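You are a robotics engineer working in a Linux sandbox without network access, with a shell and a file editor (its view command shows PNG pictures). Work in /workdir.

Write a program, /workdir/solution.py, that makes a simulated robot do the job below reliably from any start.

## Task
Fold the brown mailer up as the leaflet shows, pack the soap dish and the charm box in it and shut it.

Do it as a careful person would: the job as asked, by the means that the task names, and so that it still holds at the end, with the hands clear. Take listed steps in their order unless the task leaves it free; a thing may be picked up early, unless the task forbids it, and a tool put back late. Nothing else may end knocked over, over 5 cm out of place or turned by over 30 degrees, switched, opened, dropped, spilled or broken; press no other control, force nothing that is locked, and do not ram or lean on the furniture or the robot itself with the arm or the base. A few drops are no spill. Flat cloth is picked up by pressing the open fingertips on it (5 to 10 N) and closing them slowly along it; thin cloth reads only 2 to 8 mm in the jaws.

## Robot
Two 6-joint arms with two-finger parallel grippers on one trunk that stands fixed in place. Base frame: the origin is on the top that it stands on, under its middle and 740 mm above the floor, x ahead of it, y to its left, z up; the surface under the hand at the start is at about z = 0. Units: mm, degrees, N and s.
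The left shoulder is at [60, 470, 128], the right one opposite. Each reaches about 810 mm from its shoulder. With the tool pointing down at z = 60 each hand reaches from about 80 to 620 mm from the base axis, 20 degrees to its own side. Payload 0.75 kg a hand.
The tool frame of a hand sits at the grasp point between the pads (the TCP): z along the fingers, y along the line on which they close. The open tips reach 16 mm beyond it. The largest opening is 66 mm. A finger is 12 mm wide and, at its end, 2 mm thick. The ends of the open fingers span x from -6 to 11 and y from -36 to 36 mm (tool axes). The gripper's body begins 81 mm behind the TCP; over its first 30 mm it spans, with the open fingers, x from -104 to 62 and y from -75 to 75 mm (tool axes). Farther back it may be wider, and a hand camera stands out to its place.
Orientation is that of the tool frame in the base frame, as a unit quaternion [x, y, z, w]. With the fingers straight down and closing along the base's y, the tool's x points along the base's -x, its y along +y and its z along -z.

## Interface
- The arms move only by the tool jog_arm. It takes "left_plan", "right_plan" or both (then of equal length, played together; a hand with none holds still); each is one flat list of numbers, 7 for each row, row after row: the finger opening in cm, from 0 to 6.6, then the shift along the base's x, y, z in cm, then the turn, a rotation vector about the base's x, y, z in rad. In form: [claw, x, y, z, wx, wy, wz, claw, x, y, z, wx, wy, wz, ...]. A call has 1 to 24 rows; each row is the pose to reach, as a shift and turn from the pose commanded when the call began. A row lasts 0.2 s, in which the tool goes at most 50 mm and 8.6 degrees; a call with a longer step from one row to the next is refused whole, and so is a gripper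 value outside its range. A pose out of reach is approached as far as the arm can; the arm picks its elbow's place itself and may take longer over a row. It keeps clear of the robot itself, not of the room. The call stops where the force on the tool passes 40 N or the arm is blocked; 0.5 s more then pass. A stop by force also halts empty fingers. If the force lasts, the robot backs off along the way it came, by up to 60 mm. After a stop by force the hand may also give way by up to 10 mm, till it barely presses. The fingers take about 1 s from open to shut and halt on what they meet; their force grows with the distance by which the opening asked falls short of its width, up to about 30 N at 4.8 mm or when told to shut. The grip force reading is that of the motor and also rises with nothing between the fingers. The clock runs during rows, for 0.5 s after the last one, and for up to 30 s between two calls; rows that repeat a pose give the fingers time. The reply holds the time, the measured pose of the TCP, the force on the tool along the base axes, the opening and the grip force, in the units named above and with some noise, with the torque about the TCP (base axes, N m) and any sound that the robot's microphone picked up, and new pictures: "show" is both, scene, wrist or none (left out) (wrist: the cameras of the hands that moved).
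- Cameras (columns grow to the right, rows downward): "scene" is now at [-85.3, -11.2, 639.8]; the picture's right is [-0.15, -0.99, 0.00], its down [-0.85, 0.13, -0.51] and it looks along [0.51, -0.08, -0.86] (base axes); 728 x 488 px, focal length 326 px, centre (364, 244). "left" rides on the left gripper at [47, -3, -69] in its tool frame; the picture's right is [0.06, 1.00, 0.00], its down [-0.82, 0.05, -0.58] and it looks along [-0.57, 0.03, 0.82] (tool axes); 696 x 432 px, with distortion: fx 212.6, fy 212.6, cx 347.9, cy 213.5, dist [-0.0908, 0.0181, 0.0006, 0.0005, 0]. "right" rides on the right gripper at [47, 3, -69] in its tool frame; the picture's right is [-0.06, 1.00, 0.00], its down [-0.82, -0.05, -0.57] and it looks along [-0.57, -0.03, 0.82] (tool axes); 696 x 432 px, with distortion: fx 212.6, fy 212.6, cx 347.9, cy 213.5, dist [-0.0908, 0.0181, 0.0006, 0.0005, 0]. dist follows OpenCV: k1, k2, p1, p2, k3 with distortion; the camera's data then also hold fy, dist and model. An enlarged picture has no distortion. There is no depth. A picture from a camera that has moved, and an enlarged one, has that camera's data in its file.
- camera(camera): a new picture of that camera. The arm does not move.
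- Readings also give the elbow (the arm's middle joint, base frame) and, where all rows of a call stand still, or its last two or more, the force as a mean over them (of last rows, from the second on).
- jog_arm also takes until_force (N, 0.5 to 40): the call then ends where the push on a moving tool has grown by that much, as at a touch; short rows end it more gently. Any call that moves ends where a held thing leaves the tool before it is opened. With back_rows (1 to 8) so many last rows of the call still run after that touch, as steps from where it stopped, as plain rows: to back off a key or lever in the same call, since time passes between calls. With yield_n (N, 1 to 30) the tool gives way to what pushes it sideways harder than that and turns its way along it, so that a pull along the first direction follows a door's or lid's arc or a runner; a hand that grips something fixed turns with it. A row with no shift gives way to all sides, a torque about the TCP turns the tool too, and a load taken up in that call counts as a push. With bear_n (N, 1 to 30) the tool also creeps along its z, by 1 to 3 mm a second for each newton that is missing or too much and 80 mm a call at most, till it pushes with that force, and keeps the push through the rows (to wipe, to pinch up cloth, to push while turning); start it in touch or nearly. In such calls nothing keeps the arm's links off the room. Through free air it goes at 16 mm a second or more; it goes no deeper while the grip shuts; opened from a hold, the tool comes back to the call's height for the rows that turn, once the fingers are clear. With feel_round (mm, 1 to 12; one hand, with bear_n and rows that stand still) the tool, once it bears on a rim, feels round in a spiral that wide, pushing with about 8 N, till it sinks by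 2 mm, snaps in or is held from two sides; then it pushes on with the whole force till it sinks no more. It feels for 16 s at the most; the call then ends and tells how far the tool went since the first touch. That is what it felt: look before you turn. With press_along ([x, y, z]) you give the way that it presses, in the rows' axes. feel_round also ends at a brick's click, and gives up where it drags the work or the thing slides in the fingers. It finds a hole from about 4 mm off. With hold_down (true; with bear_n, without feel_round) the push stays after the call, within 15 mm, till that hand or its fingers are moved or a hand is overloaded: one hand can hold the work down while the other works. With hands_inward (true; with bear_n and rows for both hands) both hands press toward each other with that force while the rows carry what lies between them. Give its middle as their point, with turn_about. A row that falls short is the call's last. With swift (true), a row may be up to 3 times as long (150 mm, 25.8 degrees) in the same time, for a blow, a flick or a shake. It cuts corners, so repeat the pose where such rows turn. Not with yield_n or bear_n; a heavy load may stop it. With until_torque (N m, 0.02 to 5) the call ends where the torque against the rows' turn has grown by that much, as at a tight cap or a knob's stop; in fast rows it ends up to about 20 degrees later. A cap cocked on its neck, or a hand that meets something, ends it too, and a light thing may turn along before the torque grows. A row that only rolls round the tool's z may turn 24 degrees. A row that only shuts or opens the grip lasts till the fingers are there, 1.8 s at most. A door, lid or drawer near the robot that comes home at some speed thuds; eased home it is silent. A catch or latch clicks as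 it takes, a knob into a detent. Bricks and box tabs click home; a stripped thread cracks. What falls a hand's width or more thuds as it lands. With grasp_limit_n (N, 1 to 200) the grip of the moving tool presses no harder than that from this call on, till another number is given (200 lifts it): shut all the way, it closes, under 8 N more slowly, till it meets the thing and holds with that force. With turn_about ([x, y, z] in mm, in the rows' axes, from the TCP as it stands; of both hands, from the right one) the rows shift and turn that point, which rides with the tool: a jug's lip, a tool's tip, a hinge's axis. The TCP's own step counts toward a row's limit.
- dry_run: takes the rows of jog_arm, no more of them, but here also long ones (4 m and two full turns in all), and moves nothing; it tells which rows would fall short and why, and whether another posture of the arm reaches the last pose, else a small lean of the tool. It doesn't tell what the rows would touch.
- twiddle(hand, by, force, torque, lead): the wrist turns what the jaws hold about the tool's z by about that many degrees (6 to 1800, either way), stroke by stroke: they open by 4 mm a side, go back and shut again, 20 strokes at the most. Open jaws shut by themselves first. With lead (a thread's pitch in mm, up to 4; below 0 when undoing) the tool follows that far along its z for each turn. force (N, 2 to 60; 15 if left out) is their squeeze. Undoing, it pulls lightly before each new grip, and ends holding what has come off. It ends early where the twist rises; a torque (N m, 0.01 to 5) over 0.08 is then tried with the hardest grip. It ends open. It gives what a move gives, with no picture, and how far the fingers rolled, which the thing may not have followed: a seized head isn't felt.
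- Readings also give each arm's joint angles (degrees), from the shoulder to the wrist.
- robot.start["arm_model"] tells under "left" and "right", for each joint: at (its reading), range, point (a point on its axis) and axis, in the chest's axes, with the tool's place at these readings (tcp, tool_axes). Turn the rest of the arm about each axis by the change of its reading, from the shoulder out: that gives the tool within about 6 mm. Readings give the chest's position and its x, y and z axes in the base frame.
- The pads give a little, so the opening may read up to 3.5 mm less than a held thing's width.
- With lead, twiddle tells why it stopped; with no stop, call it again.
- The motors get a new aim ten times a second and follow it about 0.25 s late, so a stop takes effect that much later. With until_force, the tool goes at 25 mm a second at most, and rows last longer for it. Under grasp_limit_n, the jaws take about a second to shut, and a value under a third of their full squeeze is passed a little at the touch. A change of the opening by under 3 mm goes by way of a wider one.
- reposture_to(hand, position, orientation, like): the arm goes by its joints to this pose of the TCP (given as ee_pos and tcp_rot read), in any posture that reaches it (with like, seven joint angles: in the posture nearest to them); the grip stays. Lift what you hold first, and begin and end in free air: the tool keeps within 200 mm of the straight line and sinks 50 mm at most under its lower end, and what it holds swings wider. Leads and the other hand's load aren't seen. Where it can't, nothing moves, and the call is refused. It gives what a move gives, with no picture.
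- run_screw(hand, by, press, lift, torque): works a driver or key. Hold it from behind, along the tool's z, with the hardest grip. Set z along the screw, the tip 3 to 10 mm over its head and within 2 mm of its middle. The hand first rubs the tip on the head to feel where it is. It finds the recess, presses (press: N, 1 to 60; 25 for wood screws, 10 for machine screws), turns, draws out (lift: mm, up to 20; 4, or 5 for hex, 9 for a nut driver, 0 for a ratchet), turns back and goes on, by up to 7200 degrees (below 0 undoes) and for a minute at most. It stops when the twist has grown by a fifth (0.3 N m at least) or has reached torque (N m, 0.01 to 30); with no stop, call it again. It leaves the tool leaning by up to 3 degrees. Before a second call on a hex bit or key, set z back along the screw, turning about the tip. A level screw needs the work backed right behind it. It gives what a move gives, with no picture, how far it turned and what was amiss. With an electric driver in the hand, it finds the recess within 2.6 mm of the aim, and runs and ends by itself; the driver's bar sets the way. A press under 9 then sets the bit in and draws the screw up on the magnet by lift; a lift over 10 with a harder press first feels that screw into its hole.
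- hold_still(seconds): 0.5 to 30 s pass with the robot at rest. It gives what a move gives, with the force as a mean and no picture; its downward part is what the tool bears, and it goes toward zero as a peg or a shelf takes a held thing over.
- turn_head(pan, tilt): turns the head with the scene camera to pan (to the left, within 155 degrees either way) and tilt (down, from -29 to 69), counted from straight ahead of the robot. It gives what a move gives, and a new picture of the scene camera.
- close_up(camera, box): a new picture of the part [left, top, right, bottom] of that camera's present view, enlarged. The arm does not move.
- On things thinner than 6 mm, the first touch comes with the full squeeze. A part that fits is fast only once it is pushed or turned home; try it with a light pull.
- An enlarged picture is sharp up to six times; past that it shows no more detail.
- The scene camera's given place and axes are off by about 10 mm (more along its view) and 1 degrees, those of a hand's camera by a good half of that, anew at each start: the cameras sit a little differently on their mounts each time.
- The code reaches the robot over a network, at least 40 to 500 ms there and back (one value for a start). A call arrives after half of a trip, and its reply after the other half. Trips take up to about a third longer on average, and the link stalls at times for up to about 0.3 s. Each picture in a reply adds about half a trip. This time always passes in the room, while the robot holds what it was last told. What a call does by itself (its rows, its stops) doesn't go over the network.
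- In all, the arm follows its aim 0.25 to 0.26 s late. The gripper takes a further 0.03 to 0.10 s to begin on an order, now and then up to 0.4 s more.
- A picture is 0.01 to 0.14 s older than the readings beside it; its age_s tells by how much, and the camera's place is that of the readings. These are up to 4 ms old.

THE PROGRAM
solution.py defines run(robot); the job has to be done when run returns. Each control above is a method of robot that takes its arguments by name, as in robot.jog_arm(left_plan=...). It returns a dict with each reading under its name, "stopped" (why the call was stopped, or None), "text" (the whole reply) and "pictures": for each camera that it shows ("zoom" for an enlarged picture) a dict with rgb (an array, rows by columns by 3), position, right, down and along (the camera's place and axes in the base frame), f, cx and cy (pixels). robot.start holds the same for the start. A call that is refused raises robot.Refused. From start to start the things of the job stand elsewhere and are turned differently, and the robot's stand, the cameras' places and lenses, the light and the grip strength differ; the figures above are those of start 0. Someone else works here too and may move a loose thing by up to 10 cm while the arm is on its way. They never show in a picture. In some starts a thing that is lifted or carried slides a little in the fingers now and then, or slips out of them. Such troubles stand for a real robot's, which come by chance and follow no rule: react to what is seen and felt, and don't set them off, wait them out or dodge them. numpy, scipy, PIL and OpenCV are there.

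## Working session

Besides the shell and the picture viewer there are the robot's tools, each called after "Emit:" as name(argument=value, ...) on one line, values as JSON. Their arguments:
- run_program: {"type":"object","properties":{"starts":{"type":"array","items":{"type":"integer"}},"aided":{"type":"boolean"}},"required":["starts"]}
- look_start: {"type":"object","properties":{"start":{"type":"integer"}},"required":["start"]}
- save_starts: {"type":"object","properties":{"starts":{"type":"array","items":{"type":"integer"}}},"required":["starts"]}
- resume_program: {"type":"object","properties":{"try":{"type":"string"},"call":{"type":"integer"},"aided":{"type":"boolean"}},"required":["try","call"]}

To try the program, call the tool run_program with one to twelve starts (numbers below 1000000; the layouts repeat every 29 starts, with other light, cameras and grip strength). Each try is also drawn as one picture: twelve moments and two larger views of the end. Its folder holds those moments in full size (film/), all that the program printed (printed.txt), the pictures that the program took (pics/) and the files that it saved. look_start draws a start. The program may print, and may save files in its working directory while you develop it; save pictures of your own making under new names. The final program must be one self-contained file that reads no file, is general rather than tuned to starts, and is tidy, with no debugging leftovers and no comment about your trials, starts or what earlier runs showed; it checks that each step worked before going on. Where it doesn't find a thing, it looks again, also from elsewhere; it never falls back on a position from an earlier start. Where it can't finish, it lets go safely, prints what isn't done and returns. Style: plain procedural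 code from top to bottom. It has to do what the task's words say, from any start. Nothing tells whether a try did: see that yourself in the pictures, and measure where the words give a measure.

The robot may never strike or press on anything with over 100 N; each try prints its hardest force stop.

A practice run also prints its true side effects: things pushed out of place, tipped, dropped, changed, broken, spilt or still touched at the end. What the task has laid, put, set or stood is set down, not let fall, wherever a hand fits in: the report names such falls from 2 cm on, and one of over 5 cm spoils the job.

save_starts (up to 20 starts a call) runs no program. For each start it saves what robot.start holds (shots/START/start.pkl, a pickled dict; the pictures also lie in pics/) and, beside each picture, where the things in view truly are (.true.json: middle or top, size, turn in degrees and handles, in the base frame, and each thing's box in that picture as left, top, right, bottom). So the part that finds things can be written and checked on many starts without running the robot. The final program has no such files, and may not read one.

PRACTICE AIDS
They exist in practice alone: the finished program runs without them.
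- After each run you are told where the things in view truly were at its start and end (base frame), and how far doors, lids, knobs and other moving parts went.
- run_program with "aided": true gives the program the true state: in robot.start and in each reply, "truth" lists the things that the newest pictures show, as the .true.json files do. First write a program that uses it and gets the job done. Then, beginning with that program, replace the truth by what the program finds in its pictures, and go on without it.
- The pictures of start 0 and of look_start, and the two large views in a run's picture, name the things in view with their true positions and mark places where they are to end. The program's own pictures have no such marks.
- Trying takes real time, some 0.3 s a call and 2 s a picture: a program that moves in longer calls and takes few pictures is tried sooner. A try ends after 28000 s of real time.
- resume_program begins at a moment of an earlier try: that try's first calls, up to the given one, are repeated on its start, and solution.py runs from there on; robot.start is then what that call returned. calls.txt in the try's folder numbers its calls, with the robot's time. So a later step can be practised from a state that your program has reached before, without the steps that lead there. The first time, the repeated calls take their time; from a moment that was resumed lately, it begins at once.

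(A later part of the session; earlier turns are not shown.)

```bash
cd /workdir && cat d_fold.py
```

```text
# ---------------------------------------------------------------- folding

BENCH = np.array([235., 0., 90.])                          # where both hands reach all round the mailer
CLOSE_BENCH = np.array([180., 0., 90.])                    # the same on a deep table, where things may stand farther back
ROOM = 380.                                                # how far ahead such a table is taken to be free


def other(hand):
    return HANDS[1 - HANDS.index(hand)]


def polar(angle):
    return np.array([np.cos(np.radians(angle)), np.sin(np.radians(angle))])


def go(hand, *aims, step=30., wait=0):
    """Move one hand through aims, each given as the keywords of aim."""
    move({hand: [aim(hand, **one) for one in aims]}, step, wait)


def dwell(seconds):
    """Give a crease time to set."""
    S['last'] = S['robot'].hold_still(seconds=seconds)


def gripping(hand):
    """Whether the shut fingers have card between them."""
    return 1 < S['last'][hand + '_width'] < 6


def close_on_card(hand):
    go(hand, dict(grip=0, push=(0, 0, 0)), wait=3)
    st('grip')
    if not gripping(hand):
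        raise Hitch('a flap could not be gripped')


def hold(hand, u, y, lean, mount=0, push=12., over=70.):
    """Press the shut fingers on the card, to keep the mailer in its place."""
    go(hand, dict(at=(u, y, over), lean=lean, mount=mount, grip=0, finger=0), dict(at=(u, y, 14)), step=40)
    go(hand, dict(at=(u, y, 5)), dict(push=(0, 0, -push)), step=5)


def unhold(hand, by=(0, 0, 65)):
    at = fingertip(hand)
    go(hand, dict(push=(0, 0, 0)), dict(at=at + 15 * UP), dict(at=at + by))


def stroke(start, end, u, y):
    """Press a fingertip of each hand on the card, at (u, y) in a frame, and move that frame from one pose to another."""
    set_frame(start)
    move({hand: [aim(hand, (u + 32, y, 70), (25, 0), -90, 0, 0), aim(hand, (u, y, 13))] for hand in HANDS}, step=40)
    move({hand: [aim(hand, (u, y, 4.5), push=(0, 0, -5))] for hand in HANDS}, step=5)
    st('down')
    paths = {hand: [] for hand in HANDS}
    for pose in np.linspace(start, end, 5)[1:]:
        set_frame(pose)
        for hand in HANDS:
            there = aim(hand, (u, y, 4.5), (25, 0), -90)
            way = there['at'] - S[hand]['aim']['at']
            paths[hand].append({**there, 'push': 1.5 * way / max(np.linalg.norm(way), 3) - 5 * UP})
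    move(paths, step=12)
    st('slid')
    move({hand: [aim(hand, push=(0, 0, 0)), aim(hand, (u + 12, y, 30)), aim(hand, (190, -20, 80))] for hand in HANDS})


def slide(goal):
    """Drag the blank to a pose."""
    for _ in range(4):
        start = pose_now()
        change = np.r_[goal[:2] - start[:2], wrap(goal[2] - start[2])]
        if np.hypot(*change[:2]) < 7 and abs(change[2]) < 3:
            return
        stroke(start, start + change, 128, -8)
        locate()


def turning_pose(start):
    """The blank's pose after one more stroke toward a lid that points to the robot, within the room at hand."""
    change = np.clip(wrap(90 - start[2]), -55, 55) * (abs(start[1]) < 70)
    ahead = max((OUTLINE.data @ turn(z=start[2] + part * change)[0, :2]).max() for part in np.linspace(0, 1, 8))
    return np.array([min(ROOM - ahead, CLOSE_BENCH[0]), 0., start[2] + change])


def turn_round():
    """Turn the flat blank round if its lid points away from the robot."""
    for _ in range(8):
        start = pose_now()
        if abs(wrap(90 - start[2])) < 45:
            return
        goal = turning_pose(start)
        make_room(goal)
        half = (goal[2] - start[2]) / 2
        stroke(np.r_[start[:2] + 20 * polar(start[2] + 90), 90 - half], np.r_[goal[:2] + 20 * polar(goal[2] + 90), 90 + half], 95, 0)
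        set_frame(np.r_[goal[:2], 90 + wrap(goal[2] - 90)])
        locate()
    raise Trouble('the flat mailer could not be turned round')


def flap_at(hinge, out, mount, length):
    """A flat flap: a point of its hinge, the way out to its edge, and the way along the hinge that a hand faces."""
    return dict(root=np.r_[hinge, 2.], out=np.r_[out, 0.], mount=np.r_[mount, 0.], length=length)


def ray(flap, angle):
    return polar(angle) @ [flap['out'], UP]


def posture(flap, angle, skew):
    """The axes of a hand that lies in the flap's plane at this angle, skewed along the hinge."""
    c, s = polar(skew)
    return c * ray(flap, angle) + s * flap['mount'], c * flap['mount'] - s * ray(flap, angle)


def meet_edge(hand, flap, under):
    """Press a finger's pad on the edge of a flap that lies about flat. Gives the centre of the fingertip's arc.

    under: how far the finger can reach below the flap, where that juts out over the table's edge."""
    root, out, radius = flap['root'] - (.5 + under) * UP, flap['out'], flap['length']
    before, down = root + (radius + 7.5) * out, UP * (under == 0)
    axes, press = (posture(flap, 68, -20), 2.5) if under else (posture(flap, 80, 0), 7.)
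    go(hand, dict(at=before + 50 * UP, axes=axes, grip=50, finger=-np.cross(flap['mount'], out)[2]), dict(at=before + 10 * down), step=40)
    settle(hand)
    go(hand, dict(at=before, push=-4 * down), dict(at=before - 7 * out, push=-5 * down), dict(push=-press * out - 5 * down), step=4)
    st('edge')
    return root + np.clip((fingertip(hand) - root) @ out - radius, -4, 3) * out


def loosen(hand, flap):
    """Carry a flat flap's edge up on a finger's pad, so far that the flap will rest off the table."""
    for _ in range(5):
        root = meet_edge(hand, flap, 0)
        for angles in (0, 6, 12), (18, 24):
            go(hand, *[dict(at=root + flap['length'] * ray(flap, a), axes=posture(flap, 80 + .9 * a, 0),
                            push=.7 * ray(flap, a + 90) - 7 * ray(flap, a)) for a in angles], step=4)
            st(angles)
            held = (fingertip(hand) - root) @ ray(flap, angles[-1]) > flap['length'] - 9
            if not held:
                break
        if held:
            dwell(6)
        go(hand, dict(push=(0, 0, 0)), dict(at=root + (flap['length'] + 12) * flap['out'] + 35 * UP))
        st('loosened', 1)
        if held:
            return
    raise Hitch('the edge of a flap kept slipping off the finger')


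def pry(hand, flap, under):
    """Get a finger under a flap's edge and carry the edge up along its arc."""
    root = meet_edge(hand, flap, under)
    go(hand, *[dict(at=root + (flap['length'] + .5) * ray(flap, a), push=.5 * ray(flap, a + 90) - (2.5 + a / 28) * ray(flap, a))
               for a in np.linspace(0, 38, 5)], step=4)
    st('arc')


def take_edge(hand, flap, angle, skew):
    """Grip a flap that stands up at this angle."""
    axes = posture(flap, np.clip(angle, 55, 105), skew)
    go(hand, dict(at=flap['root'] + flap['length'] * ray(flap, angle) + 45 * axes[0], axes=axes, grip=40, finger=0), step=40)
    go(hand, dict(at=flap['root'] + (flap['length'] + 8) * ray(flap, angle)), step=20)
    settle(hand)
    go(hand, dict(at=flap['root'] + (flap['length'] - 24) * ray(flap, angle)), step=12)
    close_on_card(hand)


def slip_under(hand, flap):
    """Slide a finger just over the table, under a flap that is off it."""
    edge, out = flap['root'] + flap['length'] * flap['out'] + 2.5 * UP, flap['out']
    go(hand, dict(at=edge + 16 * out + 50 * UP, axes=posture(flap, 52, 10), grip=60, finger=-np.cross(flap['mount'], out)[2]),
       dict(at=edge + 14 * out + 22 * UP))
    go(hand, dict(at=edge + 14 * out + 6 * UP), step=6)
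    settle(hand)
    go(hand, dict(at=edge + 7 * out), dict(at=edge - 8 * out + .5 * UP), step=5, wait=1)
    st('under')
    if (fingertip(hand) - edge) @ out > -3:
        raise Hitch('a finger did not get under a flap')
    go(hand, dict(at=edge - 13 * out + .5 * UP))


def tip_up(hand, flap, pivot, pitch, roll):
    """Get a finger under a flat flap while the other hand tips the mailer up, about a pivot, by its front wall."""
    helper, wall, R = other(hand), flap_at((35, -56.5), (0, -1), (-1, 0), 59.5), turn(y=roll) @ turn(x=-pitch)
    take_edge(helper, wall, S['angles']['front'], -20)
    at, axes = wall['root'] + 35.5 * ray(wall, 90), np.array(posture(wall, 90, -20))
    go(helper, dict(at=pivot + R @ (at - pivot), axes=axes @ R.T), step=6)
    st('tipped')
    slip_under(hand, flap)
    go(helper, dict(at=at, axes=axes, push=-2 * UP), step=6, wait=1)
    go(helper, dict(grip=30, push=(0, 0, 0)), dict(at=at + 55 * UP), step=15)
    st('set down')


def fetch(slack=1.):
    """Draw the mailer back to the bench by its front wall, if it has strayed."""
    start, bench, wall = pose_now(), S['bench'], flap_at((35, -56.5), (0, -1), (-1, 0), 59.5)
    if np.hypot(*(bench - start)[:2]) < 22 * slack and abs(bench[2] - start[2]) < 7 * slack:
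        return
    hand, path = hand_for(S['centre'] + turn(z=S['yaw']) @ (0, -56.5, 0)), []
    at, axes = wall['root'] + 35.5 * ray(wall, S['angles']['front']), posture(wall, S['angles']['front'], -20)
    take_edge(hand, wall, S['angles']['front'], -20)
    for part in (.25, .5, .75, 1.):
        set_frame(start + part * (bench - start))
        path.append(aim(hand, at, axes=axes))
    move({hand: path}, step=10, wait=1)
    go(hand, dict(grip=30), dict(at=at + 55 * UP), step=15)
    st('fetched')
    locate()


def scoop(hand, flap):
    """Lift a flap with the finger that is under it, and grip it at about 52 degrees."""
    go(hand, *[dict(at=flap['root'] + flap['length'] * ray(flap, a) - under * ray(flap, 52), push=-flap['out'], grip=grip)
               for a, under, grip in ((22, 12, 48), (34, 16, 38), (43, 21, 30), (50, 26, 30))], step=5)
    st('scooped')
    close_on_card(hand)


def press_crease(hand, end, following):
    """Press a wall that the other hand holds bent over, so hard that it will rest nearly upright.

    end: +1 for the back wall, -1 for the front one. following: the other hand's aim meanwhile."""
    wall = flap_at((62, end * 56.5), (0, end), (-1, 0), 59.)

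    def on(angle):
        return wall['root'] + 48 * ray(wall, angle) + 2 * ray(wall, angle - 90)
    go(hand, dict(at=on(132) + (70, 10 * end, 60), lean=(22, 14 * (end > 0)), mount=0, grip=0, finger=0),
       dict(at=on(132) + 20 * UP), dict(at=on(137)), step=25)
    move({hand: [aim(hand, on(148), push=17 * ray(wall, 260))], other(hand): [aim(other(hand), **following)]}, step=3)
    st('pressed', 1)
    dwell(8)
    st('dwelt', 1)
    S['angles'].update({('back ear' if end > 0 else 'front ear', s): -13. for s in (1, -1)})
    go(hand, dict(push=(0, 0, 0)), dict(at=on(130) + 20 * UP), dict(at=(200, end * 60, 110)))


def take_front_wall(hand, under):
    """Pry the flat front wall up by its edge, and grip it."""
    helper, wall = other(hand), flap_at((48, -56.5), (0, -1), (-1, 0), 59.5)
    if under:
        hold(helper, 30, -15, (18, 24), push=18)
    else:
        hold(helper, -42, 14, (40, 19), push=20)
        go(helper, dict(push=(0, -3, -20)))
        loosen(hand, wall)
    pry(hand, wall, under)
    go(hand, *[dict(at=wall['root'] + 59.5 * ray(wall, a) - deep * ray(wall, 78) + 2 * ray(wall, -8), push=1.5 * ray(wall, a + 90),
                    axes=posture(wall, 78, -12), grip=36) for a, deep in ((52, 14), (66, 20), (78, 25))], step=6)
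    st('stood')
    close_on_card(hand)
    unhold(helper, (30, 10, 30))
    go(helper, dict(at=(170, 15, 105), lean=(18, 24)))


def bend_front_wall(hand):
    helper, wall = other(hand), flap_at((48, -56.5), (0, -1), (-1, 0), 59.5)

    def swung(angle, down):
        return dict(at=wall['root'] + 34 * ray(wall, angle), axes=posture(wall, min(angle, 142), -12), finger=0, push=-down * UP)
    go(hand, *[swung(angle, 3) for angle in (95, 110, 125, 137)], step=8)
    st('over')
    if not gripping(hand):
        raise Hitch('the front wall slipped out')
    press_crease(helper, -1, swung(147, 3))
    go(hand, *[swung(angle, 2) for angle in (135, 120, 105, 92)], dict(grip=36, push=(0, 0, 0)), step=8)
    st('open')


def raise_front_wall(hand, pose, under):
    if S['angles']['front'] > 35:
        take_edge(hand, flap_at((48, -56.5), (0, -1), (-1, 0), 59.5), S['angles']['front'], -12)
    else:
        slide(pose)
        take_front_wall(hand, under)
    mark('front gripped')
    bend_front_wall(hand)
    go(hand, dict(at=(48, -58, 90)))


def wing_aim(wall, wing, pivot, along=66., out=24.):
    """The aim of a hand that holds the wing, with the lid in line with the back wall."""
    r, n = np.r_[0., polar(wall + 2)], np.r_[0., polar(wall + 92)]
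    w = polar(wing) @ [(1., 0., 0.), n]
    c, s = polar(pivot)
    up_hand = c * w + s * r
    at = np.r_[76.4, (56.5, 2.) + 59 * polar(wall)] + along * r + (out + 6) * w - 6 * up_hand
    return dict(at=at, axes=(up_hand, s * w - c * r))


def take_wing(hand, pose):
    """Grip a wing of the flat lid."""
    helper, wing = other(hand), flap_at((76.4, 181), (1, 0), (0, -1), 50.6)
    slide(pose)
    if S['angles']['wing', side(hand)] > 12:
        hold(helper, 25, 162, (25, -10), push=14, over=100)
        slip_under(hand, wing)
    else:
        tip_up(hand, wing, np.array([62., 277., 0.]), 7, 2.5)
        hold(helper, 25, 162, (25, -10), push=14, over=100)
    scoop(hand, wing)
    unhold(helper, (0, 0, 80))


def raise_back_wall(hand, pose):
    """Take the lid by a wing and swing it, with the back wall, so far over that the wall stays up."""
    helper, back, bent = other(hand), S['angles']['back'], S['angles']['wing', side(hand)]
    if back < 25:
        take_wing(hand, pose)
    hold(helper, 70, -5, (45, 0), -90, 14, 80)
    if back >= 25:
        go(hand, dict(**wing_aim(back, bent, 55, along=110, out=90), grip=50, finger=0), wing_aim(back, bent, 55, along=90, out=55))
        settle(hand)
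        go(hand, wing_aim(back, bent, 55), step=12)
        close_on_card(hand)
    mark('gripped')

    def swung(wall, wing, pivot, down):
        return dict(**wing_aim(wall, wing, pivot), finger=0,
                    push=(40 + 1.2 * wall) / 125 * np.r_[0, polar(wall + 90)] - down * np.r_[0, polar(wall)])
    steps = (15, 50, 8, 0), (35, 45, 25, 0), (60, 36, 42, 0), (80, 25, 50, 2), (97, 15, 55, 8)
    go(hand, *[swung(*step) for step in steps if step[0] > min(back, 90)], step=12)
    st('swung')
    unhold(helper, (90, 0, 70))
    go(hand, dict(**wing_aim(115, 0, 60), push=-5 * UP), dict(**wing_aim(135, -20, 60), push=-3 * UP), step=12)
    st('over')
    if not gripping(hand):
        raise Hitch('the wing slipped out')
    press_crease(helper, 1, dict(**wing_aim(146, -28, 60), push=-2 * UP))
    go(hand, *[wing_aim(wall, wing, 60) for wall, wing in ((130, -22), (115, -14), (100, -8))], step=12)
    st('back')
    go(hand, dict(grip=30, push=(0, 0, 0)), wait=2)
    go(hand, wing_aim(95, -8, 55, along=100, out=80))
    st('free')
    go(hand, dict(at=(220, 40, 170)))


def sweep_ear(hand, end, leans):
    """Push an ear round with the fingertips, low down, so far that it springs back to a right angle.

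    end: +1 for the back ear, -1 for the front one. leans: of the hand, at each 30 degrees."""
    def behind(angle, z, gap):
        u, y = 42 * polar(angle) + gap * polar(angle - 90)
        return 85 + u, end * (58.5 - y), z
    go(hand, dict(at=(200, end * 60, 80), lean=(leans[0][0], -20), mount=-90, grip=0, finger=0), dict(at=(170, 7 + end * 103, 45), lean=leans[0]),
       dict(at=(122, 7 + end * 103, 12)), step=30)
    settle(hand)
    go(hand, dict(at=behind(-15, 11, 14)), step=12)
    for angle, z, lean in zip((10, 30, 60, 90, 120, 149), (11, 14, 19, 20, 20, 17), leans):
        go(hand, dict(at=behind(angle, z, 4), lean=lean), step=10)
    dwell(6)
    st('dwelt', 1)
    go(hand, dict(at=behind(120, 20, 4), lean=leans[4]), dict(at=behind(90, 20, 8), lean=leans[3]), dict(at=(130, end * 5, 45), lean=(35, -10)), step=15)
    st('ear', 1)


def fold_ears(hand):
    helper = other(hand)
    make_room(S['bench'])
    fetch()
    hold(helper, 112, 0, (25, 0), -90, 20)
    if S['angles']['back ear', side(hand)] < 60:
        sweep_ear(hand, 1, ((52, -3), (52, -3), (46, -12), (33, -25), (20, -28), (10, -30)))
    if S['angles']['front ear', side(hand)] < 60:
        sweep_ear(hand, -1, ((25, -20), (25, -18), (28, -10), (28, 0), (28, 0), (25, 10)))
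    unhold(helper, (60, -10, 70))


def square_walls(hand):
    """Push the front wall, and the lid with the back wall, upright again."""
    go(hand, dict(at=(170, -90, 130), lean=(25, -12), mount=-90, grip=0, finger=0), dict(at=(68, -112, 90)), dict(at=(68, -105, 46)),
       dict(at=(68, -70, 46)))
    go(hand, dict(at=(68, -54, 46)), step=5, wait=1)
    st('front', 1)
    go(hand, dict(at=(68, -90, 60)), dict(at=(170, -80, 150), lean=(25, 0)), dict(at=(200, 60, 200)), dict(at=(190, 135, 210)),
       dict(at=(55, 130, 197), lean=(20, 10)), step=40)
    go(hand, dict(at=(55, 100, 200)), dict(at=(55, 44, 200)), step=12, wait=1)
    st('back', 1)
    go(hand, dict(at=(55, 80, 240)), dict(at=(220, 60, 240), lean=(20, 0)), step=40)


def on_side_flap(wall, roll, along):
    """The point that far along the inner wall, with the outer wall and both top creases bent by these angles."""
    u, z = (88.3, 2.) + 59 * polar(wall) + 6.9 * polar(wall + roll) + along * polar(wall + 2 * roll)
    return np.array([u, -14., z])


def raise_side_wall(hand):
    flap = flap_at((152.5, -10), (1, 0), (0, -1), 59.)
    if S['angles']['inner', side(hand)] > 12:
        hold(other(hand), 22, -20, (20, 0), -90, 20, 95)
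        slip_under(hand, flap)
    else:
        tip_up(hand, flap, np.array([212., 58., 0.]), 8.5, 2)
        hold(other(hand), 22, -20, (20, 0), -90, 20, 95)
    scoop(hand, flap)
    go(hand, *[dict(at=on_side_flap(wall, (slope - wall) / 2, 29), axes=posture(flap, slope, 8), finger=0)
               for wall, slope in ((20, 58), (45, 68), (70, 80), (88, 90))], step=10)
    st('up', 1)
    dwell(3)
    go(hand, dict(at=on_side_flap(60, 8, 27), axes=posture(flap, 76, 8)), dict(grip=40), dict(at=(150, -16, 135)))
    st('free', 1)


def roll_side_wall(hand):
    """Roll the raised flap over the ears with one finger, till the fingers have the double wall between them."""
    def rolled(wall, roll, lean, grip):
        return dict(at=on_side_flap(wall, roll, 36) + np.insert(2 * polar(wall + 2 * roll - 90), 1, 0), lean=(lean, -14), grip=grip)
    go(hand, dict(at=(212, -14, 125), lean=(27, -14), mount=-90, grip=60, finger=1))
    if S['angles']['top', side(hand)] < 30:
        go(hand, dict(at=(205, -14, 72)))
        go(hand, *[rolled(wall, roll, 27, 60) for wall, roll in ((44, 5), (58, 11), (82, 12), (88, 22), (89, 34))], step=10)
    else:
        go(hand, dict(at=(115, -14, 105), lean=(32, -14), grip=54))
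        go(hand, *[dict(at=(u, -14, z)) for u, z in ((104, 80), (76, 74), (46, 72))], step=10)
    go(hand, rolled(89, 45, 25, 54), rolled(89, 55, 20, 49), step=10)
    S['angles'].update({('top', side(hand)): 57., ('inner', side(hand)): 35.})
    st('rolled', 1)
    unhold(other(hand), (0, 0, 80))
    go(other(hand), dict(at=(200, 0, 110)))
    go(hand, rolled(89, 65, 14, 40), dict(at=(54, -11, 27), lean=(4, -14)), dict(at=(61, -7, 16), lean=(-8, -14), grip=32), step=6)
    st('deep', 1)
    mark('deep')


def seat_side_wall(hand):
    """Squeeze the double wall and draw it down till its tabs click into the slots."""
    def squeeze(grip, z, down=0):
        go(hand, dict(at=(90.5, -6, z), lean=(-8, -14), finger=-1, grip=grip, push=(0, 0, -down)), step=3, wait=1)

    squeeze(24, 21)
    for z, tight, loose in 2 * ((21, 9, 12), (17, 4, 12), (21, 4, 10.5), (17, 3, 12), (14, 3, 11)):
        for grip in 17, tight, loose:
            squeeze(grip, z)
        st('squeezed', 1)
        squeeze(loose, z - 8, 5)
        st(('seated', S['clicks']), 1)
        if S['clicks']:
            S['angles'].update({('top', side(hand)): 85., ('inner', side(hand)): 95.})
            go(hand, dict(at=(96, -6, 20), grip=24, push=(0, 0, 0)), dict(at=(96, -18, 85), lean=(0, -14)), step=15)
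            return
    go(hand, dict(at=(112, -6, 25), grip=66, push=(0, 0, 0)), dict(at=(135, -12, 78)), dict(at=(150, -16, 120)), step=12)
    raise Hitch('the tabs did not click home')


def press_rim(hand):
    """Press the top of a side wall level, so that its tabs are fully home."""
    go(hand, dict(at=(83, -22, 85), lean=(3, -15), mount=0, grip=0, finger=0))
    go(hand, dict(at=(83, -22, 68)), step=10)
    go(hand, dict(at=(83, -22, 62), push=(0, 0, -3)), dict(push=(0, 0, -18)), step=4)
    st('rim', 1)
    dwell(3)
    st('rim', 1)
    unhold(hand, (30, -10, 40))


def fold_side_wall(hand):
    make_room(S['bench'])
    fetch()
    if S['angles']['outer', side(hand)] < 25:
        raise_side_wall(hand)
    else:
        hold(other(hand), 22, -20, (20, 0), -90, 20, 95)
    mark('side up')
    square_walls(hand)
    roll_side_wall(hand)
    seat_side_wall(hand)
    press_rim(hand)


def let_go():
    """Open both hands and lift them clear."""
    with suppress(Hitch):
        move({hand: [dict(push=np.zeros(3), grip=np.clip(S['last'][hand + '_width'] + 12, 22, 66), shut=0)] for hand in HANDS}, wait=3)
    with suppress(Hitch):
        move({hand: [dict(at=S[hand]['aim']['at'] - 35 * axes_of(S[hand]['aim'])[:, 2] + 35 * UP)] for hand in HANDS}, step=12)


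def attempt(step, *arguments):
    """Try a step. If it goes wrong, let go and give False."""
    try:
        step(*arguments)
    except Hitch as hitch:
        note('HITCH', step.__name__, hitch)
        print(f'A step has to be done again: {hitch}.')
        let_go()
        return False
    return True


def fold(what, hoped, slack, step, *arguments):
    """Repeat a step till it goes smoothly and some creases are seen at the angles hoped for, less the slack."""
    for _ in range(5):
        smooth = attempt(step, *arguments)
        locate(hoped)
        mark(what)
        if smooth and all(S['angles'][name] > angle - slack for name, angle in hoped.items()):
            return
    raise Trouble(f'it was not possible to {what}')


def bring_to_bench():
    make_room(S['bench'])
    slide(S['bench'])


def work_places():
    """Where to raise the front wall and how far a finger can get under it there, and where to raise the back wall.

    The front wall is best raised over the table's far edge, and the lid has to rise clear of the camera's post."""
    edge, aside = table_edge(), 118. * (1 if S['centre'][1] >= 0 else -1)
    note('edge', edge)
    S['bench'] = BENCH if edge < 430 else CLOSE_BENCH
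    if edge >= 430:
        return np.array([198., 0., 90.]), 0, np.array([282., aside, 90.])
    if edge > 352:
        return np.array([edge - 47, 0., 90.]), 7, np.array([max(edge - 47, 324.), 0., 90.])
    return np.array([edge - 47, aside, 90.]), 7, np.array([edge - 38, aside, 90.])


def fold_mailer():
    stand_clear()
    front, under, back = work_places()
    hand = hand_for(back + [0, 1, 0])
    fold('turn the mailer round', {}, 0, turn_round)
    fold('clear the way', {}, 0, make_room, front, back, S['bench'])
    fold('raise the front wall', {'front': 88}, 8, raise_front_wall, hand, front, under)
    fold('raise the back wall', {'back': 88, ('wing', side(hand)): -10}, 10, raise_back_wall, hand, back)
    fold('slide the mailer within reach', {}, 0, bring_to_bench)
    for hand in 'right', 'left':
        fold('fold the ears in', {('back ear', side(hand)): 90, ('front ear', side(hand)): 90}, 28, fold_ears, hand)
    for hand in HANDS:
        S['clicks'] = 0
        fold('fold a side wall', {('outer', side(hand)): 90}, 12, fold_side_wall, hand)
```

```bash
cd /workdir && cat d_pack.py d_shut.py d_zmain.py dev.py
```

```text
# ---------------------------------------------------------------- moving the two things

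def over(place, z, roll, grip, push=0.):
    """An aim in the base frame. roll: the way that the tool's -x points, and that the hand leans."""
    return dict(at=np.r_[place[:2], z], roll=roll, swing=np.cross(UP, np.r_[20 * polar(roll), 0.]), grip=grip, finger=0,
                push=-push * UP, shut=0)


def hand_for(place):
    return 'left' if place[1] > 0 else 'right'


def bearing(place):
    """Direction and distance of a place from the nearer shoulder."""
    x, y = place[:2] - SHOULDER[hand_for(place)][:2]
    return np.degrees(np.arctan2(y, x)), np.hypot(x, y)


def facing(place, share=.5):
    """The roll of a hand over a place: a share of its bearing, but with the gripper's body clear of the mailer."""
    most = np.degrees(np.arcsin(np.clip((abs(place[1]) - 175) / 157, -.3, 1)))
    return -np.sign(place[1]) * min(share * abs(bearing(place)[0]), most)


def find_ware(name):
    """Look for a thing on the table: with the scene camera, turning the head if need be, and with the hands' cameras."""
    for pan in (0, 30, -30):
        for camera in ('scene',) + HANDS:
            if camera == 'scene' and pan:
                S['robot'].turn_head(pan=pan, tilt=66)
            place = ware_in(name, *look(camera))
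            if camera == 'scene' and pan:
                S['robot'].turn_head(pan=0, tilt=66)
            if place is not None:
                return place
        beside((300, 60 + 2 * pan, 200), (0, 0), 66)
    raise Trouble(f'the {name} was not found')


def hover(name, place):
    """Bring the nearer hand over a thing. Gives its place as the hand's camera sees it."""
    hand = hand_for(place)
    for _ in range(4):
        move({hand: [over(place[:2] + 20 * polar(facing(place)), 75, facing(place), 66)]}, step=40, wait=1)
        seen = ware_in(name, *look(hand))
        note('   seen', name, seen, place)
        if seen is None or hand_for(seen) != hand:
            break
        if np.hypot(*(seen - place)[:2]) < 15:
            return seen
        place = seen
    raise Hitch(f'the {name} was not where it had been seen')


def drag(name, place, goal):
    """Slide a thing over the table with the shut fingers."""
    hand, place = hand_for(place), hover(name, place)
    z, first, last = TOPS[name], facing(place, .8), facing(goal)
    move({hand: [over(place, 45, first, 0), over(place, z + 12, first, 0)]}, step=15)
    move({hand: [over(place, z, first, 0, 4)]}, step=5)
    st('drag')
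    move({hand: [over(goal, z, last, 0, 4)]}, step=12)
    move({hand: [over(goal, z + 8, last, 0), over(goal, 90, last, 0)]}, step=20)


def in_the_way(name, place, poses):
    """Whether a thing lies near the flat blank at any of these poses."""
    points = np.c_[np.mgrid[-1:2, -1:2].reshape(2, -1).T * WARES[name] / 2, np.zeros(9)] @ turn(z=place[2]).T
    return min(off_outline(to_mailer(points + [*place[:2], 0.], pose)[:, :2]).min() for pose in poses) < 38


def make_room(*goals):
    """Slide the two things aside where they lie on the blank's way to these poses."""
    poses = np.vstack([np.linspace(a, b, 9)[1:] for a, b in zip((pose_now(), *goals), goals)])[1:]
    for name in WARES:
        for _ in range(3):
            place = find_ware(name)
            if not in_the_way(name, place, poses):
                break
            way = np.sign(place[1])
            drag(name, place, np.array([250., way * (350 + max(way * goal[1] for goal in goals))]))
            stand_clear()


def awkward(place):
    """Whether a thing lies too near a shoulder, or the mailer, to be gripped."""
    way, distance = bearing(place)
    return distance < max(150, 120 + 75 * abs(polar(place[2] - way)[1])) or abs(place[1] - S['centre'][1]) < 285


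def holding(hand, name):
    return abs(S['last'][hand + '_width'] - WARES[name][1] + 2) < 6


def pick(name, place, shift):
    """Grip a thing across its width and lift it. shift: whether to slide it to a handy place first in any case."""
    hand = hand_for(place)
    if shift or awkward(place):
        goal = np.array([250., S['centre'][1] + 330 * np.sign(place[1]), 0.])
        drag(name, place, goal)
        place = goal
    place = hover(name, place)
    roll = facing(place) + (place[2] - facing(place) + 90) % 180 - 90
    if abs(place[1] - S['centre'][1]) < 275:
        raise Hitch(f'the {name} lies too near the mailer')
    move({hand: [over(place, 60, roll, 66), over(place, 30, roll, 66)]}, step=20)
    settle(hand)
    move({hand: [over(place, 1, roll, 66, 2)]}, step=8, wait=1)
    note('   down', miss(hand))
    if miss(hand)[2] > 8:
        raise Hitch(f'a finger came down on the {name}')
    move({hand: [dict(at=S[hand]['aim']['at'] + (miss(hand)[2] + 2) * UP, push=np.zeros(3))]})
    move({hand: [dict(grip=WARES[name][1], shut=1)]}, wait=4)
    carry(hand, name, dict(at=fingertip(hand) + 18 * UP))


def carry(hand, name, *aims):
    go(hand, *aims, step=25)
    note('   width', S['last'][hand + '_width'])
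    if not holding(hand, name):
        raise Hitch(f'the {name} is not in the hand')


def put_in(hand, name, half):
    """Carry a thing over the side wall and set it down, tilted a little so that the fingers clear the walls.

    half: -1 for the half of the mailer that is far from this hand, +1 for the near one."""
    u = half * (61 - WARES[name][1] / 2)
    carry(hand, name, dict(at=(310, -25, 28)), dict(lean=(-12 * half, -20), mount=-90), dict(at=(215, -25, 40)))
    carry(hand, name, dict(at=(185, -20, 95)), dict(at=(u - 15 * half, -8, 92)))
    settle(hand)
    go(hand, dict(at=(u - 8 * half, -2, 55)), dict(at=(u - 3 * half, 5, 28)), step=12)
    settle(hand, within=2)
    go(hand, dict(at=(u, 6, 10)), step=5, wait=1)
    st('set')
    go(hand, dict(grip=WARES[name][1] + 9, shut=0), wait=3)
    go(hand, dict(at=(u - 16 * half, -18, 85)), dict(at=(25, -30, 120), lean=(12, -20)), step=15)


def wares_inside():
    """Look into the mailer. Gives the places, in its frame, of the things that lie there."""
    locate()
    go('right', dict(at=(25, -30, 120), lean=(12, -20)), wait=1)
    picture, view = look('right')
    stand_clear()
    seen = {name: ware_in(name, picture, view, 3.) for name in WARES}
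    seen = {name: to_mailer(np.r_[place[:2], 0.], pose_now()) for name, place in seen.items() if place is not None}
    note('   inside', seen)
    return {name: place for name, place in seen.items() if abs(place[0]) < 75 and abs(place[1]) < 50}


def pack_ware(name, inside, shift):
    fetch()
    place = find_ware(name)
    hand = hand_for(place)
    pick(name, place, shift)
    put_in(hand, name, 1 if any(there[0] * side(hand) < 0 for there in inside.values()) else -1)


def push_to_middle(place):
    """Push a packed thing away from the side wall, so that the wing of the lid will pass beside it."""
    hand, y = 'left' if side('left') * place[0] < 0 else 'right', np.clip(place[1], -5, 6)
    go(hand, dict(at=(-20, -35, 120), lean=(16, -20), mount=-90, grip=0, finger=0), dict(at=(-55, y - 22, 72)))
    settle(hand)
    go(hand, dict(at=(-68, y - 7, 30)), dict(at=(-72, y, 11)), step=10)
    st('beside')
    go(hand, dict(at=(-57, y, 11), push=(.5, 0, 0)), step=4)
    st('pushed')
    go(hand, dict(at=(-62, y, 14), push=(0, 0, 0)), dict(at=(-45, y - 24, 80)), dict(at=(0, -35, 125)), step=15)
    stand_clear()


def pack():
    inside = {}
    for name in WARES:
        for count in range(7):
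            attempt(pack_ware, name, inside, count in (2, 4))
            inside.update(wares_inside())
            mark('packed')
            if name in inside:
                break
        else:
            raise Trouble(f'the {name} could not be put into the mailer')
    for _ in range(3):
        for place in inside.values():
            if not attempt(push_to_middle, place):
                locate()
        inside.update(wares_inside())
        mark('together')
        if np.ptp([place[0] for place in inside.values()]) < 66:
            return
    raise Trouble('the things could not be pushed clear of the side walls')
# ---------------------------------------------------------------- shutting the lid

def hold_box(hand):
    """Press the shut fingers on the top of a side wall."""
    for u in (86.5, 89, 84):
        go(hand, dict(at=(u + 25, -45, 110), lean=(36, -15), mount=-90, grip=0, finger=0), dict(at=(u, -38, 72)), step=40)
        settle(hand)
        go(hand, dict(at=(u, -38, 61), push=(0, 0, -3)), dict(push=(0, 0, -12)), step=4)
        st('holding', 1)
        if fingertip(hand)[2] > 56:
            return
        go(hand, dict(push=(0, 0, 0)), dict(at=(u + 10, -38, 85)))


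def tuck_aim(angle, along, u, back=0):
    """The aim of a hand that holds the upright lid or its tuck, with the tuck bent forward by this angle."""
    tuck = flap_at((0, 0), (0, -1), (-1, 0), 53.)
    return dict(at=np.array([u, 61. + back, 170.]) + along * ray(tuck, 90 - angle), axes=posture(tuck, 90 - angle, -25), finger=0)


def take_lid(hand, along, u):
    """Grip the upright lid from above, that far over the tuck's crease."""
    go(hand, dict(at=(200, 0, 240), lean=(25, 0), mount=0, grip=64, finger=0), tuck_aim(0, 75, u + 40, 12), step=40)
    settle(hand, within=3)
    go(hand, tuck_aim(0, 35, u + 20, 12), dict(**tuck_aim(0, along, u), grip=32), step=15)
    settle(hand)
    close_on_card(hand)


def fold_wing(hand):
    """Push a wing round with the fingertips while the other hand holds the lid."""
    def behind(angle, gap=4):
        u, y = 38 * polar(angle) + gap * polar(angle - 90)
        return 76.4 + u, 60 - y, 122
    helper = other(hand)
    fetch(1.6)
    take_lid(helper, -14, -5)
    go(helper, dict(push=(0, 0, -4)))
    go(hand, dict(at=(200, 60, 150), lean=(25, 5), mount=-90, grip=0, finger=0), dict(at=(170, 100, 135)), dict(at=(114, 100, 122)), step=40)
    settle(hand)
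    go(hand, *[dict(at=behind(angle), lean=lean) for angle, lean in ((-15, (25, 5)), (30, (28, 0)), (60, (30, -10)), (90, (30, -20)),
                                                                     (120, (24, -28)))], step=10)
    move({hand: [aim(hand, behind(154), (16, -30), push=(-.6, 1.25, 0))], helper: [aim(helper, push=(0, -1.1, -4))]}, step=8)
    dwell(7)
    st('dwelt', 1)
    move({hand: [aim(hand, behind(120), (24, -28), push=(0, 0, 0))], helper: [aim(helper, push=(0, 0, -4))]}, step=15)
    go(hand, dict(at=behind(85, 8), lean=(30, -20)), dict(at=(140, -10, 130)), step=15)
    go(helper, dict(push=(0, 0, 0), grip=36), tuck_aim(0, 75, 35), dict(at=(200, 0, 240)), step=30)
    st('wing', 1)


def crease_tuck(hand):
    take_lid(hand, 28, 10)
    for angle, back in (30, 0), (60, 5), (84, 18):
        go(hand, tuck_aim(angle, 28, 10, back), step=10)
        st(angle, 1)
    dwell(5)
    go(hand, tuck_aim(55, 28, 10), dict(grip=30), tuck_aim(55, 75, 35), step=15)
    S['angles']['tuck'] = 54.
    st('tuck', 1)


def on_lid(lid, back):
    """A point of the lid's outer face, that far back from the tuck's crease."""
    return np.r_[10., (57.5, 61.) + (109 - back) * polar(90 + lid) + 1.5 * polar(lid)]


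def on_tuck(lid, tuck, along, gap=0):
    """A point of the tuck's outer face, with the lid's and the tuck's creases at these angles."""
    return np.r_[10., (57.5, 61.) + 109 * polar(90 + lid) + along * polar(90 + lid + tuck) + (1.5 + gap) * polar(lid + tuck)]


def leaning(angle):
    """The axes of a hand over the lid that leans forward by this angle."""
    return tuck_aim(angle, 0, 0)['axes']


def bend_tuck(hand):
    """Bend the tuck under with the front finger, and pinch it and the lid between both."""
    for back in 0, 5, -5:
        go(hand, dict(at=(30, 40, 250), axes=leaning(0), grip=58, finger=-1), dict(at=on_tuck(-5 - back, 53, 33, 20)))
        settle(hand)
        for lid, tuck in (-4 - back, 58), (-back, 78), (4 - back, 97), (7, 110), (9, 118):
            go(hand, dict(at=on_tuck(lid, tuck, 34), push=(0, 0, -tuck / 50)), step=6)
            st((lid, tuck), 1)
        if fingertip(hand)[2] < 163:
            mark('bent')
            go(hand, dict(grip=33), wait=2)
            st('pinched')
            return
        go(hand, dict(at=(10, 20, 215), push=(0, 0, 0)), step=15)
    raise Hitch('the tuck could not be bent')


def lead_tuck(hand):
    """Swing the pinched lid down, near enough to its hinge for the tuck to pass behind the front wall."""
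    deeper, steps = 2., ((16, 20), (25, 23), (37, 27), (48, 30), (58, 30), (68, 30))
    for first in 0, 2, 2:
        for lid, far in steps[first:]:
            front, back = on_tuck(lid, 117, 34), on_lid(lid, far)
            _, y, z = back - front
            go(hand, dict(at=front - deeper * np.r_[0, polar(108 + lid)], axes=leaning(np.degrees(np.arctan2(z, y))), grip=33,
                          push=(0, 0, 0)), step=8)
            reach = np.linalg.norm(fingertip(hand)[1:] - (57.5, 61.))
            st((lid, int(deeper), int(reach)), 1)
            if 20 < lid < 50:
                deeper = np.clip(deeper + .8 * (reach - 106), 0, 14)
        if fingertip(hand)[2] < 79 and reach < 112:
            return
        deeper += 4
    raise Hitch('the tuck would not go behind the front wall')


def tuck_in(hand):
    bend_tuck(hand)
    lead_tuck(hand)
    mark('entered')
    unhold(other(hand), (90, 0, 50))
    for lid, lean, grip in (68, 25, 50), (72, 8, 62), (80, 5, 62), (88, 5, 62):
        go(hand, dict(at=on_lid(lid, 30), axes=leaning(lean), grip=grip, finger=1), step=6)
        st(lid)


def press_lid(hand):
    go(hand, dict(at=on_lid(91, 30), push=(0, 0, -8)), wait=3)
    st('pressed')
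    if fingertip(hand)[2] > 65.5:
        raise Hitch('the lid would not go down')
    dwell(8)
    go(hand, dict(push=(0, 0, 0)), dict(at=(10, -22, 150)), step=10)
    st('off', 1)


def shut_lid():
    hold_box('left')
    if S['angles']['tuck'] < 35:
        crease_tuck('right')
    mark('creased')
    tuck_in('right')
    press_lid('right')
    go('right', dict(at=(200, -30, 170)))


def shut_mailer():
    for hand in HANDS:
        fold('fold a wing of the lid in', {('wing', side(hand)): 85}, 18, fold_wing, hand)
    for _ in range(3):
        smooth = attempt(shut_lid)
        locate({'lid': 90, 'tuck': 90})
        if smooth and S['angles']['lid'] > 86:
            return
        if S['angles']['lid'] > 25:
            break
    raise Trouble('the lid could not be shut')
# ---------------------------------------------------------------- the job

def run(robot):
    robot = begin(robot)
    prepare(robot)
    try:
        survey()
        mark('surveyed')
        fold_mailer()
        pack()
        shut_mailer()
        print('The mailer is folded, packed and shut.')
    except (Trouble, Hitch) as trouble:
        st('trouble', 2)
        let_go()
        print(f'The job is not done: {trouble}.')
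    st('end', 2)
import pickle,time
LOG=open('log.txt','w',buffering=1)
def note(*a): print(*a,file=LOG)
np.set_printoptions(precision=1,suppress=True,linewidth=200)
PICS=2
class Wrap:
    def __init__(s,robot,n): s.r=robot;s.start=robot.start;s.Refused=robot.Refused;s.n=n;s.states={}
    def __getattr__(s,k):
        def f(**kw):
            s.n+=1
            return getattr(s.r,k)(**kw)
        return f
def mark(tag=''):
    w=S['robot'];w.states[w.n]=pickle.dumps({a:({x:y for x,y in b.items() if x!='pictures'} if a=='last' else b) for a,b in S.items() if a not in('robot','sights')})
    pickle.dump(w.states,open('states.pkl','wb'));note('MARK',w.n,tag,'t',S['last']['time'],time.strftime('%H:%M:%S'))
def begin(robot):
    w=Wrap(robot,RESUME[0] if RESUME else 0)
    if RESUME: S.update(pickle.loads(RESUME[1]));S['robot']=w;[S[h].setdefault('anchored',True) for h in HANDS]
    return w
def extra(r,short):
    if r['stopped'] or short: note('   |',' | '.join(l for l in r['text'].split('\n') if not l.startswith(('left_','right_','time','chest','head','truth','left j','right j','stops so')))[:400])
def A(r=None):
    r=r or S['robot'].camera(camera='scene');r={'truth':r.get('truth') or []};o={t['name'][13:]:t['now'] for t in r.get('truth',[]) if 'now' in t}
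    for t in r.get('truth',[]):
        if t['name']=='brown mailer lid': o['Z']=t['centre'][2]
    m=[(*map(int,t['centre']),t['yaw'],t['tilt']) for t in r.get('truth',[]) if t['name']=='brown mailer']
    m+=[int(round(((np.array(t['centre'])-u['centre'])@turn(z=u['yaw']))[0])) for t in r.get('truth',[]) for u in r['truth'] if u['name']=='brown mailer' and t['name'] in WARES and t['centre'][2]>10]
    return ' '.join(''.join(w[0] for w in k.split())+('g' if 'wing' in k else '')+'=%.0f'%v for k,v in sorted(o.items()) if abs(v)>1.5)+' '+str(m)
def st(tag='',look=0):
    note(' ',S['robot'].n,tag,*[f"{h[0]}{fingertip(h)} F{force(h).round().astype(int)}w{S['last'][h+'_width']:.0f}" for h in HANDS if fingertip(h)[0]<185 or fingertip(h)[2]<90],A(None if look>=PICS else S['last']))
def err(h): return side_axes(h).T@miss(h)
def show_q(h,**k): print('   q',h,joints_for(h,{**S[h]['aim'],**aim(h,**k)}))
def zoom(P=(0,0,30),w=200):
    c=S['robot'].camera(camera='scene')['pictures']['scene'];u,v=project(c,view_of(c),S['centre']+turn(z=S['yaw'])@P)[0]
    return S['robot'].close_up(camera='scene',box=[int(u-w/2),int(v-w*.4),int(u+w/2),int(v+w*.4)])
_command=command
WARN={}
def command(hand,aim):
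    q0=S[hand]['q'];r=_command(hand,aim);q=S[hand]['q'];w=[]
    if q[4]<11: w.append('singular')
    if not(-102<q[1]<68 and 6<q[2]<174 and abs(q[3])<165 and q[4]<123 and abs(q[5])<168): w.append('limit')
    if abs(q-q0).max()>25: w.append('jump')
    if w:
        key=(hand,tuple(w),tuple(np.round(aim['at']/40)))
        if key not in WARN: WARN[key]=1;note('   WARN',hand,w,q.round(0),'at',side_axes(hand).T@(aim['at']-S['centre']))
    return r
def report(pose,angles,hoped,bare,sights):
    note('   loc',pose,pose-pose_now(),np.round(100*np.array(bare)).astype(int),' '.join(f"{''.join(map(str,k))}={angles[k]:.0f}" for k in {'front':0,'back':0,**(hoped or {})}),'|',A(S['last']))
    n=S['robot'].n
    pickle.dump(dict(sights=[{k:(np.uint8(v) if k in('card','valid') else v) for k,v in s.items() if isinstance(k,str)} for s in sights],pose=pose_now(),angles=S['angles'],hoped=hoped or {},fit=(pose,angles),truth=A(S['last'])),open(f'loc{n}.pkl','wb'))
```

```bash
cd /workdir && cat c_track.py c_wares.py
```

```text
# ---------------------------------------------------------------- following the mailer as it is folded

def mirrored(half):
    return list(half) + [(-x, y) for x, y in half[::-1]]


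def panel_table():
    """For each panel of the blank: the panel it hangs on, a point of its hinge, the way out from it, its outline."""
    panels = {'front': ('floor', (0, -56.5), (0, -1), mirrored(HALF[:5] + [(85., -56.5)])),
              'back': ('floor', (0, 56.5), (0, 1), mirrored([(85., 56.5), (85., 116.)])),
              'lid': ('back', (0, 115.6), (0, 1), mirrored([(78., 115.), (78., 224.6)])),
              'tuck': ('lid', (0, 224.6), (0, 1), mirrored([(72.5, 224.)] + LID[13:]))}
    for s in (1, -1):
        inner = [(154., 53.6)] + SIDE[3:]
        for name, parent, hinge, outline in (
                ('wing', 'lid', 76.4, LID[2:11]), ('back ear', 'back', 85., EAR + [(85., 113.6)]),
                ('front ear', 'front', 85., [(x, -y) for x, y in EAR + [(85., 113.6)]]),
                ('outer', 'floor', 88.3, [(87., 58.2), (148., 58.2), (148., -58.2), (87., -58.2)]),
                ('top', ('outer', s), 147.3, [(147., 53.8), (155., 53.8), (155., -53.8), (147., -53.8)]),
                ('inner', ('top', s), 154.2, inner + [(x, -y) for x, y in inner[::-1]])):
            panels[name, s] = parent, (s * hinge, 0), (s, 0), np.array(outline) * [s, 1]
    return panels


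PANELS = panel_table()
FLOOR = np.array(mirrored([(88.3, -56.5), (88.3, 56.5)]))


def faces(angles):
    """Both faces of every panel, as polygons in the mailer's frame, with the creases at these angles."""
    frames, outlines = {'floor': (np.eye(3), 1.6 * UP)}, {'floor': FLOOR}
    for name, (parent, hinge, out, outline) in PANELS.items():
        (R, p), bend, hinge = frames[parent], turn(*angles[name] * np.cross([*out, 0.], UP)), np.array([*hinge, 0.])
        frames[name], outlines[name] = (R @ bend, p + R @ (hinge - bend @ hinge)), np.array(outline)
    return [outlines[name] @ R.T[:2] + p + z * R[:, 2] for name, (R, p) in frames.items() for z in (-1.4, 1.4)]


def sighting(camera):
    """A new picture without its distortion: where it shows card, and how far each pixel can be trusted."""
    picture, view = look(camera)
    K, dist = lens(picture)
    rgb = cv2.GaussianBlur(cv2.undistort(picture['rgb'], K, dist), (0, 0), .5)
    sight = dict(view=view, K=K, card=card_mask(rgb))
    tint = 1 - rgb[..., 2] / (rgb[..., 0] + 1.)
    sure = sight['card'] & (shadow(sight, pose_now(), faces(S['angles']), 1) > .5)
    warm = tint > (.7 * np.median(tint[sure]) if sure.sum() > 300 else .2)
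    card = sight['card'] & warm
    dark = cv2.morphologyEx(np.uint8((rgb.max(2) < 90) & ~card), cv2.MORPH_OPEN, np.ones((3, 3)))
    v, u = np.indices(card.shape)
    fingers = (camera != 'scene') & (abs(u - 355) < 1.6 * (v - 140))
    doubt = cv2.dilate(np.float32(dark * (.3 + .7 * (fingers | warm))), np.ones((5, 5)))
    return {**sight, 'card': np.float32(card), 'valid': 1 - doubt}


def shadow(sight, pose, polygons, shrink):
    """The mailer's silhouette in a picture, made smaller by this factor."""
    height, width = (int(size // shrink) for size in sight['card'].shape)
    place, axes = sight['view']
    local = (np.vstack(polygons) @ turn(z=pose[2]).T + [pose[0], pose[1], 0.] - place) @ axes
    local[:, 2] = np.maximum(local[:, 2], 10.)
    pixels = np.int32(np.rint(16 * (((local / local[:, 2:] @ sight['K'].T)[:, :2] + .5) * 2 / shrink - .5)))
    image, first = np.zeros((2 * height, 2 * width), np.uint8), 0
    for polygon in polygons:
        cv2.fillPoly(image, [pixels[first:first + len(polygon)]], 255, shift=4)
        first += len(polygon)
    return np.float32(cv2.resize(image, (width, height), interpolation=cv2.INTER_AREA)) / 255


def shrunk(sight, key, shrink):
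    if (key, shrink) not in sight:
        height, width = (size // shrink for size in sight[key].shape)
        sight[key, shrink] = cv2.resize(sight[key][:height * shrink, :width * shrink], (width, height),
                                        interpolation=cv2.INTER_AREA)
    return sight[key, shrink]


def differences(sights, pose, polygons, shrink):
    return [(shadow(sight, pose, polygons, shrink) - shrunk(sight, 'card', shrink)) * shrunk(sight, 'valid', shrink)
            for sight in sights]


def mismatch(sights, pose, polygons, shrink):
    """The number of pixels in which the silhouette and the pictures disagree."""
    return sum(abs(d).sum() for d in differences(sights, pose, polygons, shrink)) * shrink ** 2


def fit_mailer(sights, pose, angles, loose, reach):
    """The pose, within reach, and the crease angles that fit the pictures. loose: how far creases may be off."""
    names, polygons = [name for name in PANELS if angles[name] or name in loose], faces(angles)
    steps = [np.array([x, y, yaw]) for x in range(-120, 121, 20) for y in range(-reach, reach + 1, 20)
             for yaw in range(-30, 31, 10)]
    pose = pose + min(steps, key=lambda step: mismatch(sights[:1], pose + step, polygons, 4) + 3 * abs(step).sum())
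    for name in loose:
        if loose[name] > 20:
            angles = min(({**angles, name: angle} for angle in [angles[name], *range(0, 111, 10)]),
                         key=lambda bent: mismatch(sights, pose, faces(bent), 4) + 3 * abs(bent[name] - angles[name]))
    spread = np.array([20., 20., 10.] + [loose.get(name, 3.) for name in names])
    prior = np.r_[pose, [angles[name] for name in names]]

    def misses(x, shrink):
        bent = faces({**angles, **dict(zip(names, x[3:]))})
        return np.concatenate([cv2.GaussianBlur(d, (0, 0), 1.5).ravel() for d in differences(sights, x, bent, shrink)])
    x = prior.copy()
    for shrink in (8, 8, 4, 4, 4, 2, 2, 2, 1, 1):
        r, nudges = misses(x, shrink), shrink * np.r_[1., 1., .5, np.full(len(names), 1.5)]
        J = np.array([(misses(x + d, shrink) - misses(x - d, shrink)) / 2 / d.sum() for d in np.diag(nudges)])
        w = .5 / shrink / (1 + (r / .4) ** 2) ** 2
        x -= np.linalg.solve((J * w) @ J.T + np.diag(spread ** -2), (J * w) @ r + (x - prior) / spread ** 2)
    return x[:3], {**angles, **dict(zip(names, x[3:]))}


def beside(at, lean, grip):
    """Take both hands to like places on their sides of the mailer, or on the robot's sides if the mailer lies askew."""
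    pose = pose_now()
    if abs(wrap(pose[2] - 90)) > 45:
        set_frame((max(pose[0], 170.), pose[1] / 2, 90.))
    paths = {hand: [aim(hand, at, lean, -90, grip, 0, (0, 0, 0), shut=0)] for hand in HANDS}
    set_frame(pose)
    for hand in HANDS:
        S[hand]['bias'] = np.zeros(6)
    move(paths, step=40, wait=1)


def stand_clear(height=125.):
    """Take both hands off to the sides, where their cameras see the mailer."""
    beside((225, -45, height), (24, -14), 0)
    for hand in HANDS:
        if not S[hand]['anchored']:
            anchor(hand)


def uncovered(sight, pose, angles):
    """The share of the mailer's silhouette in which a picture shows no card."""
    area = shadow(sight, pose, faces(angles), 2) * shrunk(sight, 'valid', 2)
    return 1 - (area * shrunk(sight, 'card', 2)).sum() / (area.sum() + 1)


def locate(hoped=None):
    """Look at the mailer and bring its pose and creases up to date. hoped: the angles that a step was to bring about."""
    guesses = [S['angles']] + ([{**S['angles'], **hoped}] if hoped else [])
    loose = {'front': 6, 'back': 6, 'lid': 3, **dict.fromkeys(hoped or (), 30)}
    for height, reach in (125., 120), (180., 360), (125., 360), (230., 360):
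        if not attempt(stand_clear, height):
            continue
        sights = [sighting(camera) for camera in ('scene',) + HANDS]
        pose, angles = min((fit_mailer(sights, pose_now(), guess, loose, reach) for guess in guesses),
                           key=lambda fit: mismatch(sights, fit[0], faces(fit[1]), 2))
        bare = [uncovered(sight, pose, angles) for sight in sights]
        report(pose, angles, hoped, bare, sights)
        if min(bare[0], np.mean(bare)) < .35:
            set_frame(pose)
        if np.mean(bare) < .35:
            S['angles'].update({name: angles[name] for name in loose})
            return
    raise Trouble('the mailer was lost from sight')
# ---------------------------------------------------------------- finding the two things

WARES = {'soap dish': np.array([90., 56.]), 'charm box': np.array([85., 50.])}
TOPS = {'soap dish': 6., 'charm box': 17.}                 # the height at which a finger meets their middles


def ware_mask(name, rgb):
    """Pixels of the dish's blue, or of the box's pink."""
    r, g, b = np.moveaxis(cv2.GaussianBlur(np.float32(rgb), (0, 0), .7), 2, 0)
    if name == 'soap dish':
        return (b > 1.3 * r + 8) & (g > .95 * r) & (b > 1.2 * g)
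    return (r > 1.12 * g + 6) & (b - g > -.25 * (r - g)) & (r > b + 8)


def ware_in(name, picture, view, z=0.):
    """Middle (x, y) and direction of the length of a thing that lies flat at height z, or None."""
    mask = cv2.morphologyEx(np.uint8(ware_mask(name, picture['rgb'])), cv2.MORPH_CLOSE, np.ones((7, 7)))
    found = []
    for contour in cv2.findContours(mask, cv2.RETR_EXTERNAL, cv2.CHAIN_APPROX_NONE)[0]:
        if len(contour) < 30:
            continue
        points = on_level(view, rays(picture, contour), z + 11)[:, :2]
        middle, size, yaw = cv2.minAreaRect(np.float32(points))
        off = abs(np.sort(size)[::-1] - WARES[name] - 5).max()
        if off < 17 and -150 < middle[0] < 430 and abs(middle[1]) < 580:
            found.append((off, *middle, yaw + 90 * (size[0] < size[1])))
    return np.array(min(found)[1:]) if found else None
```

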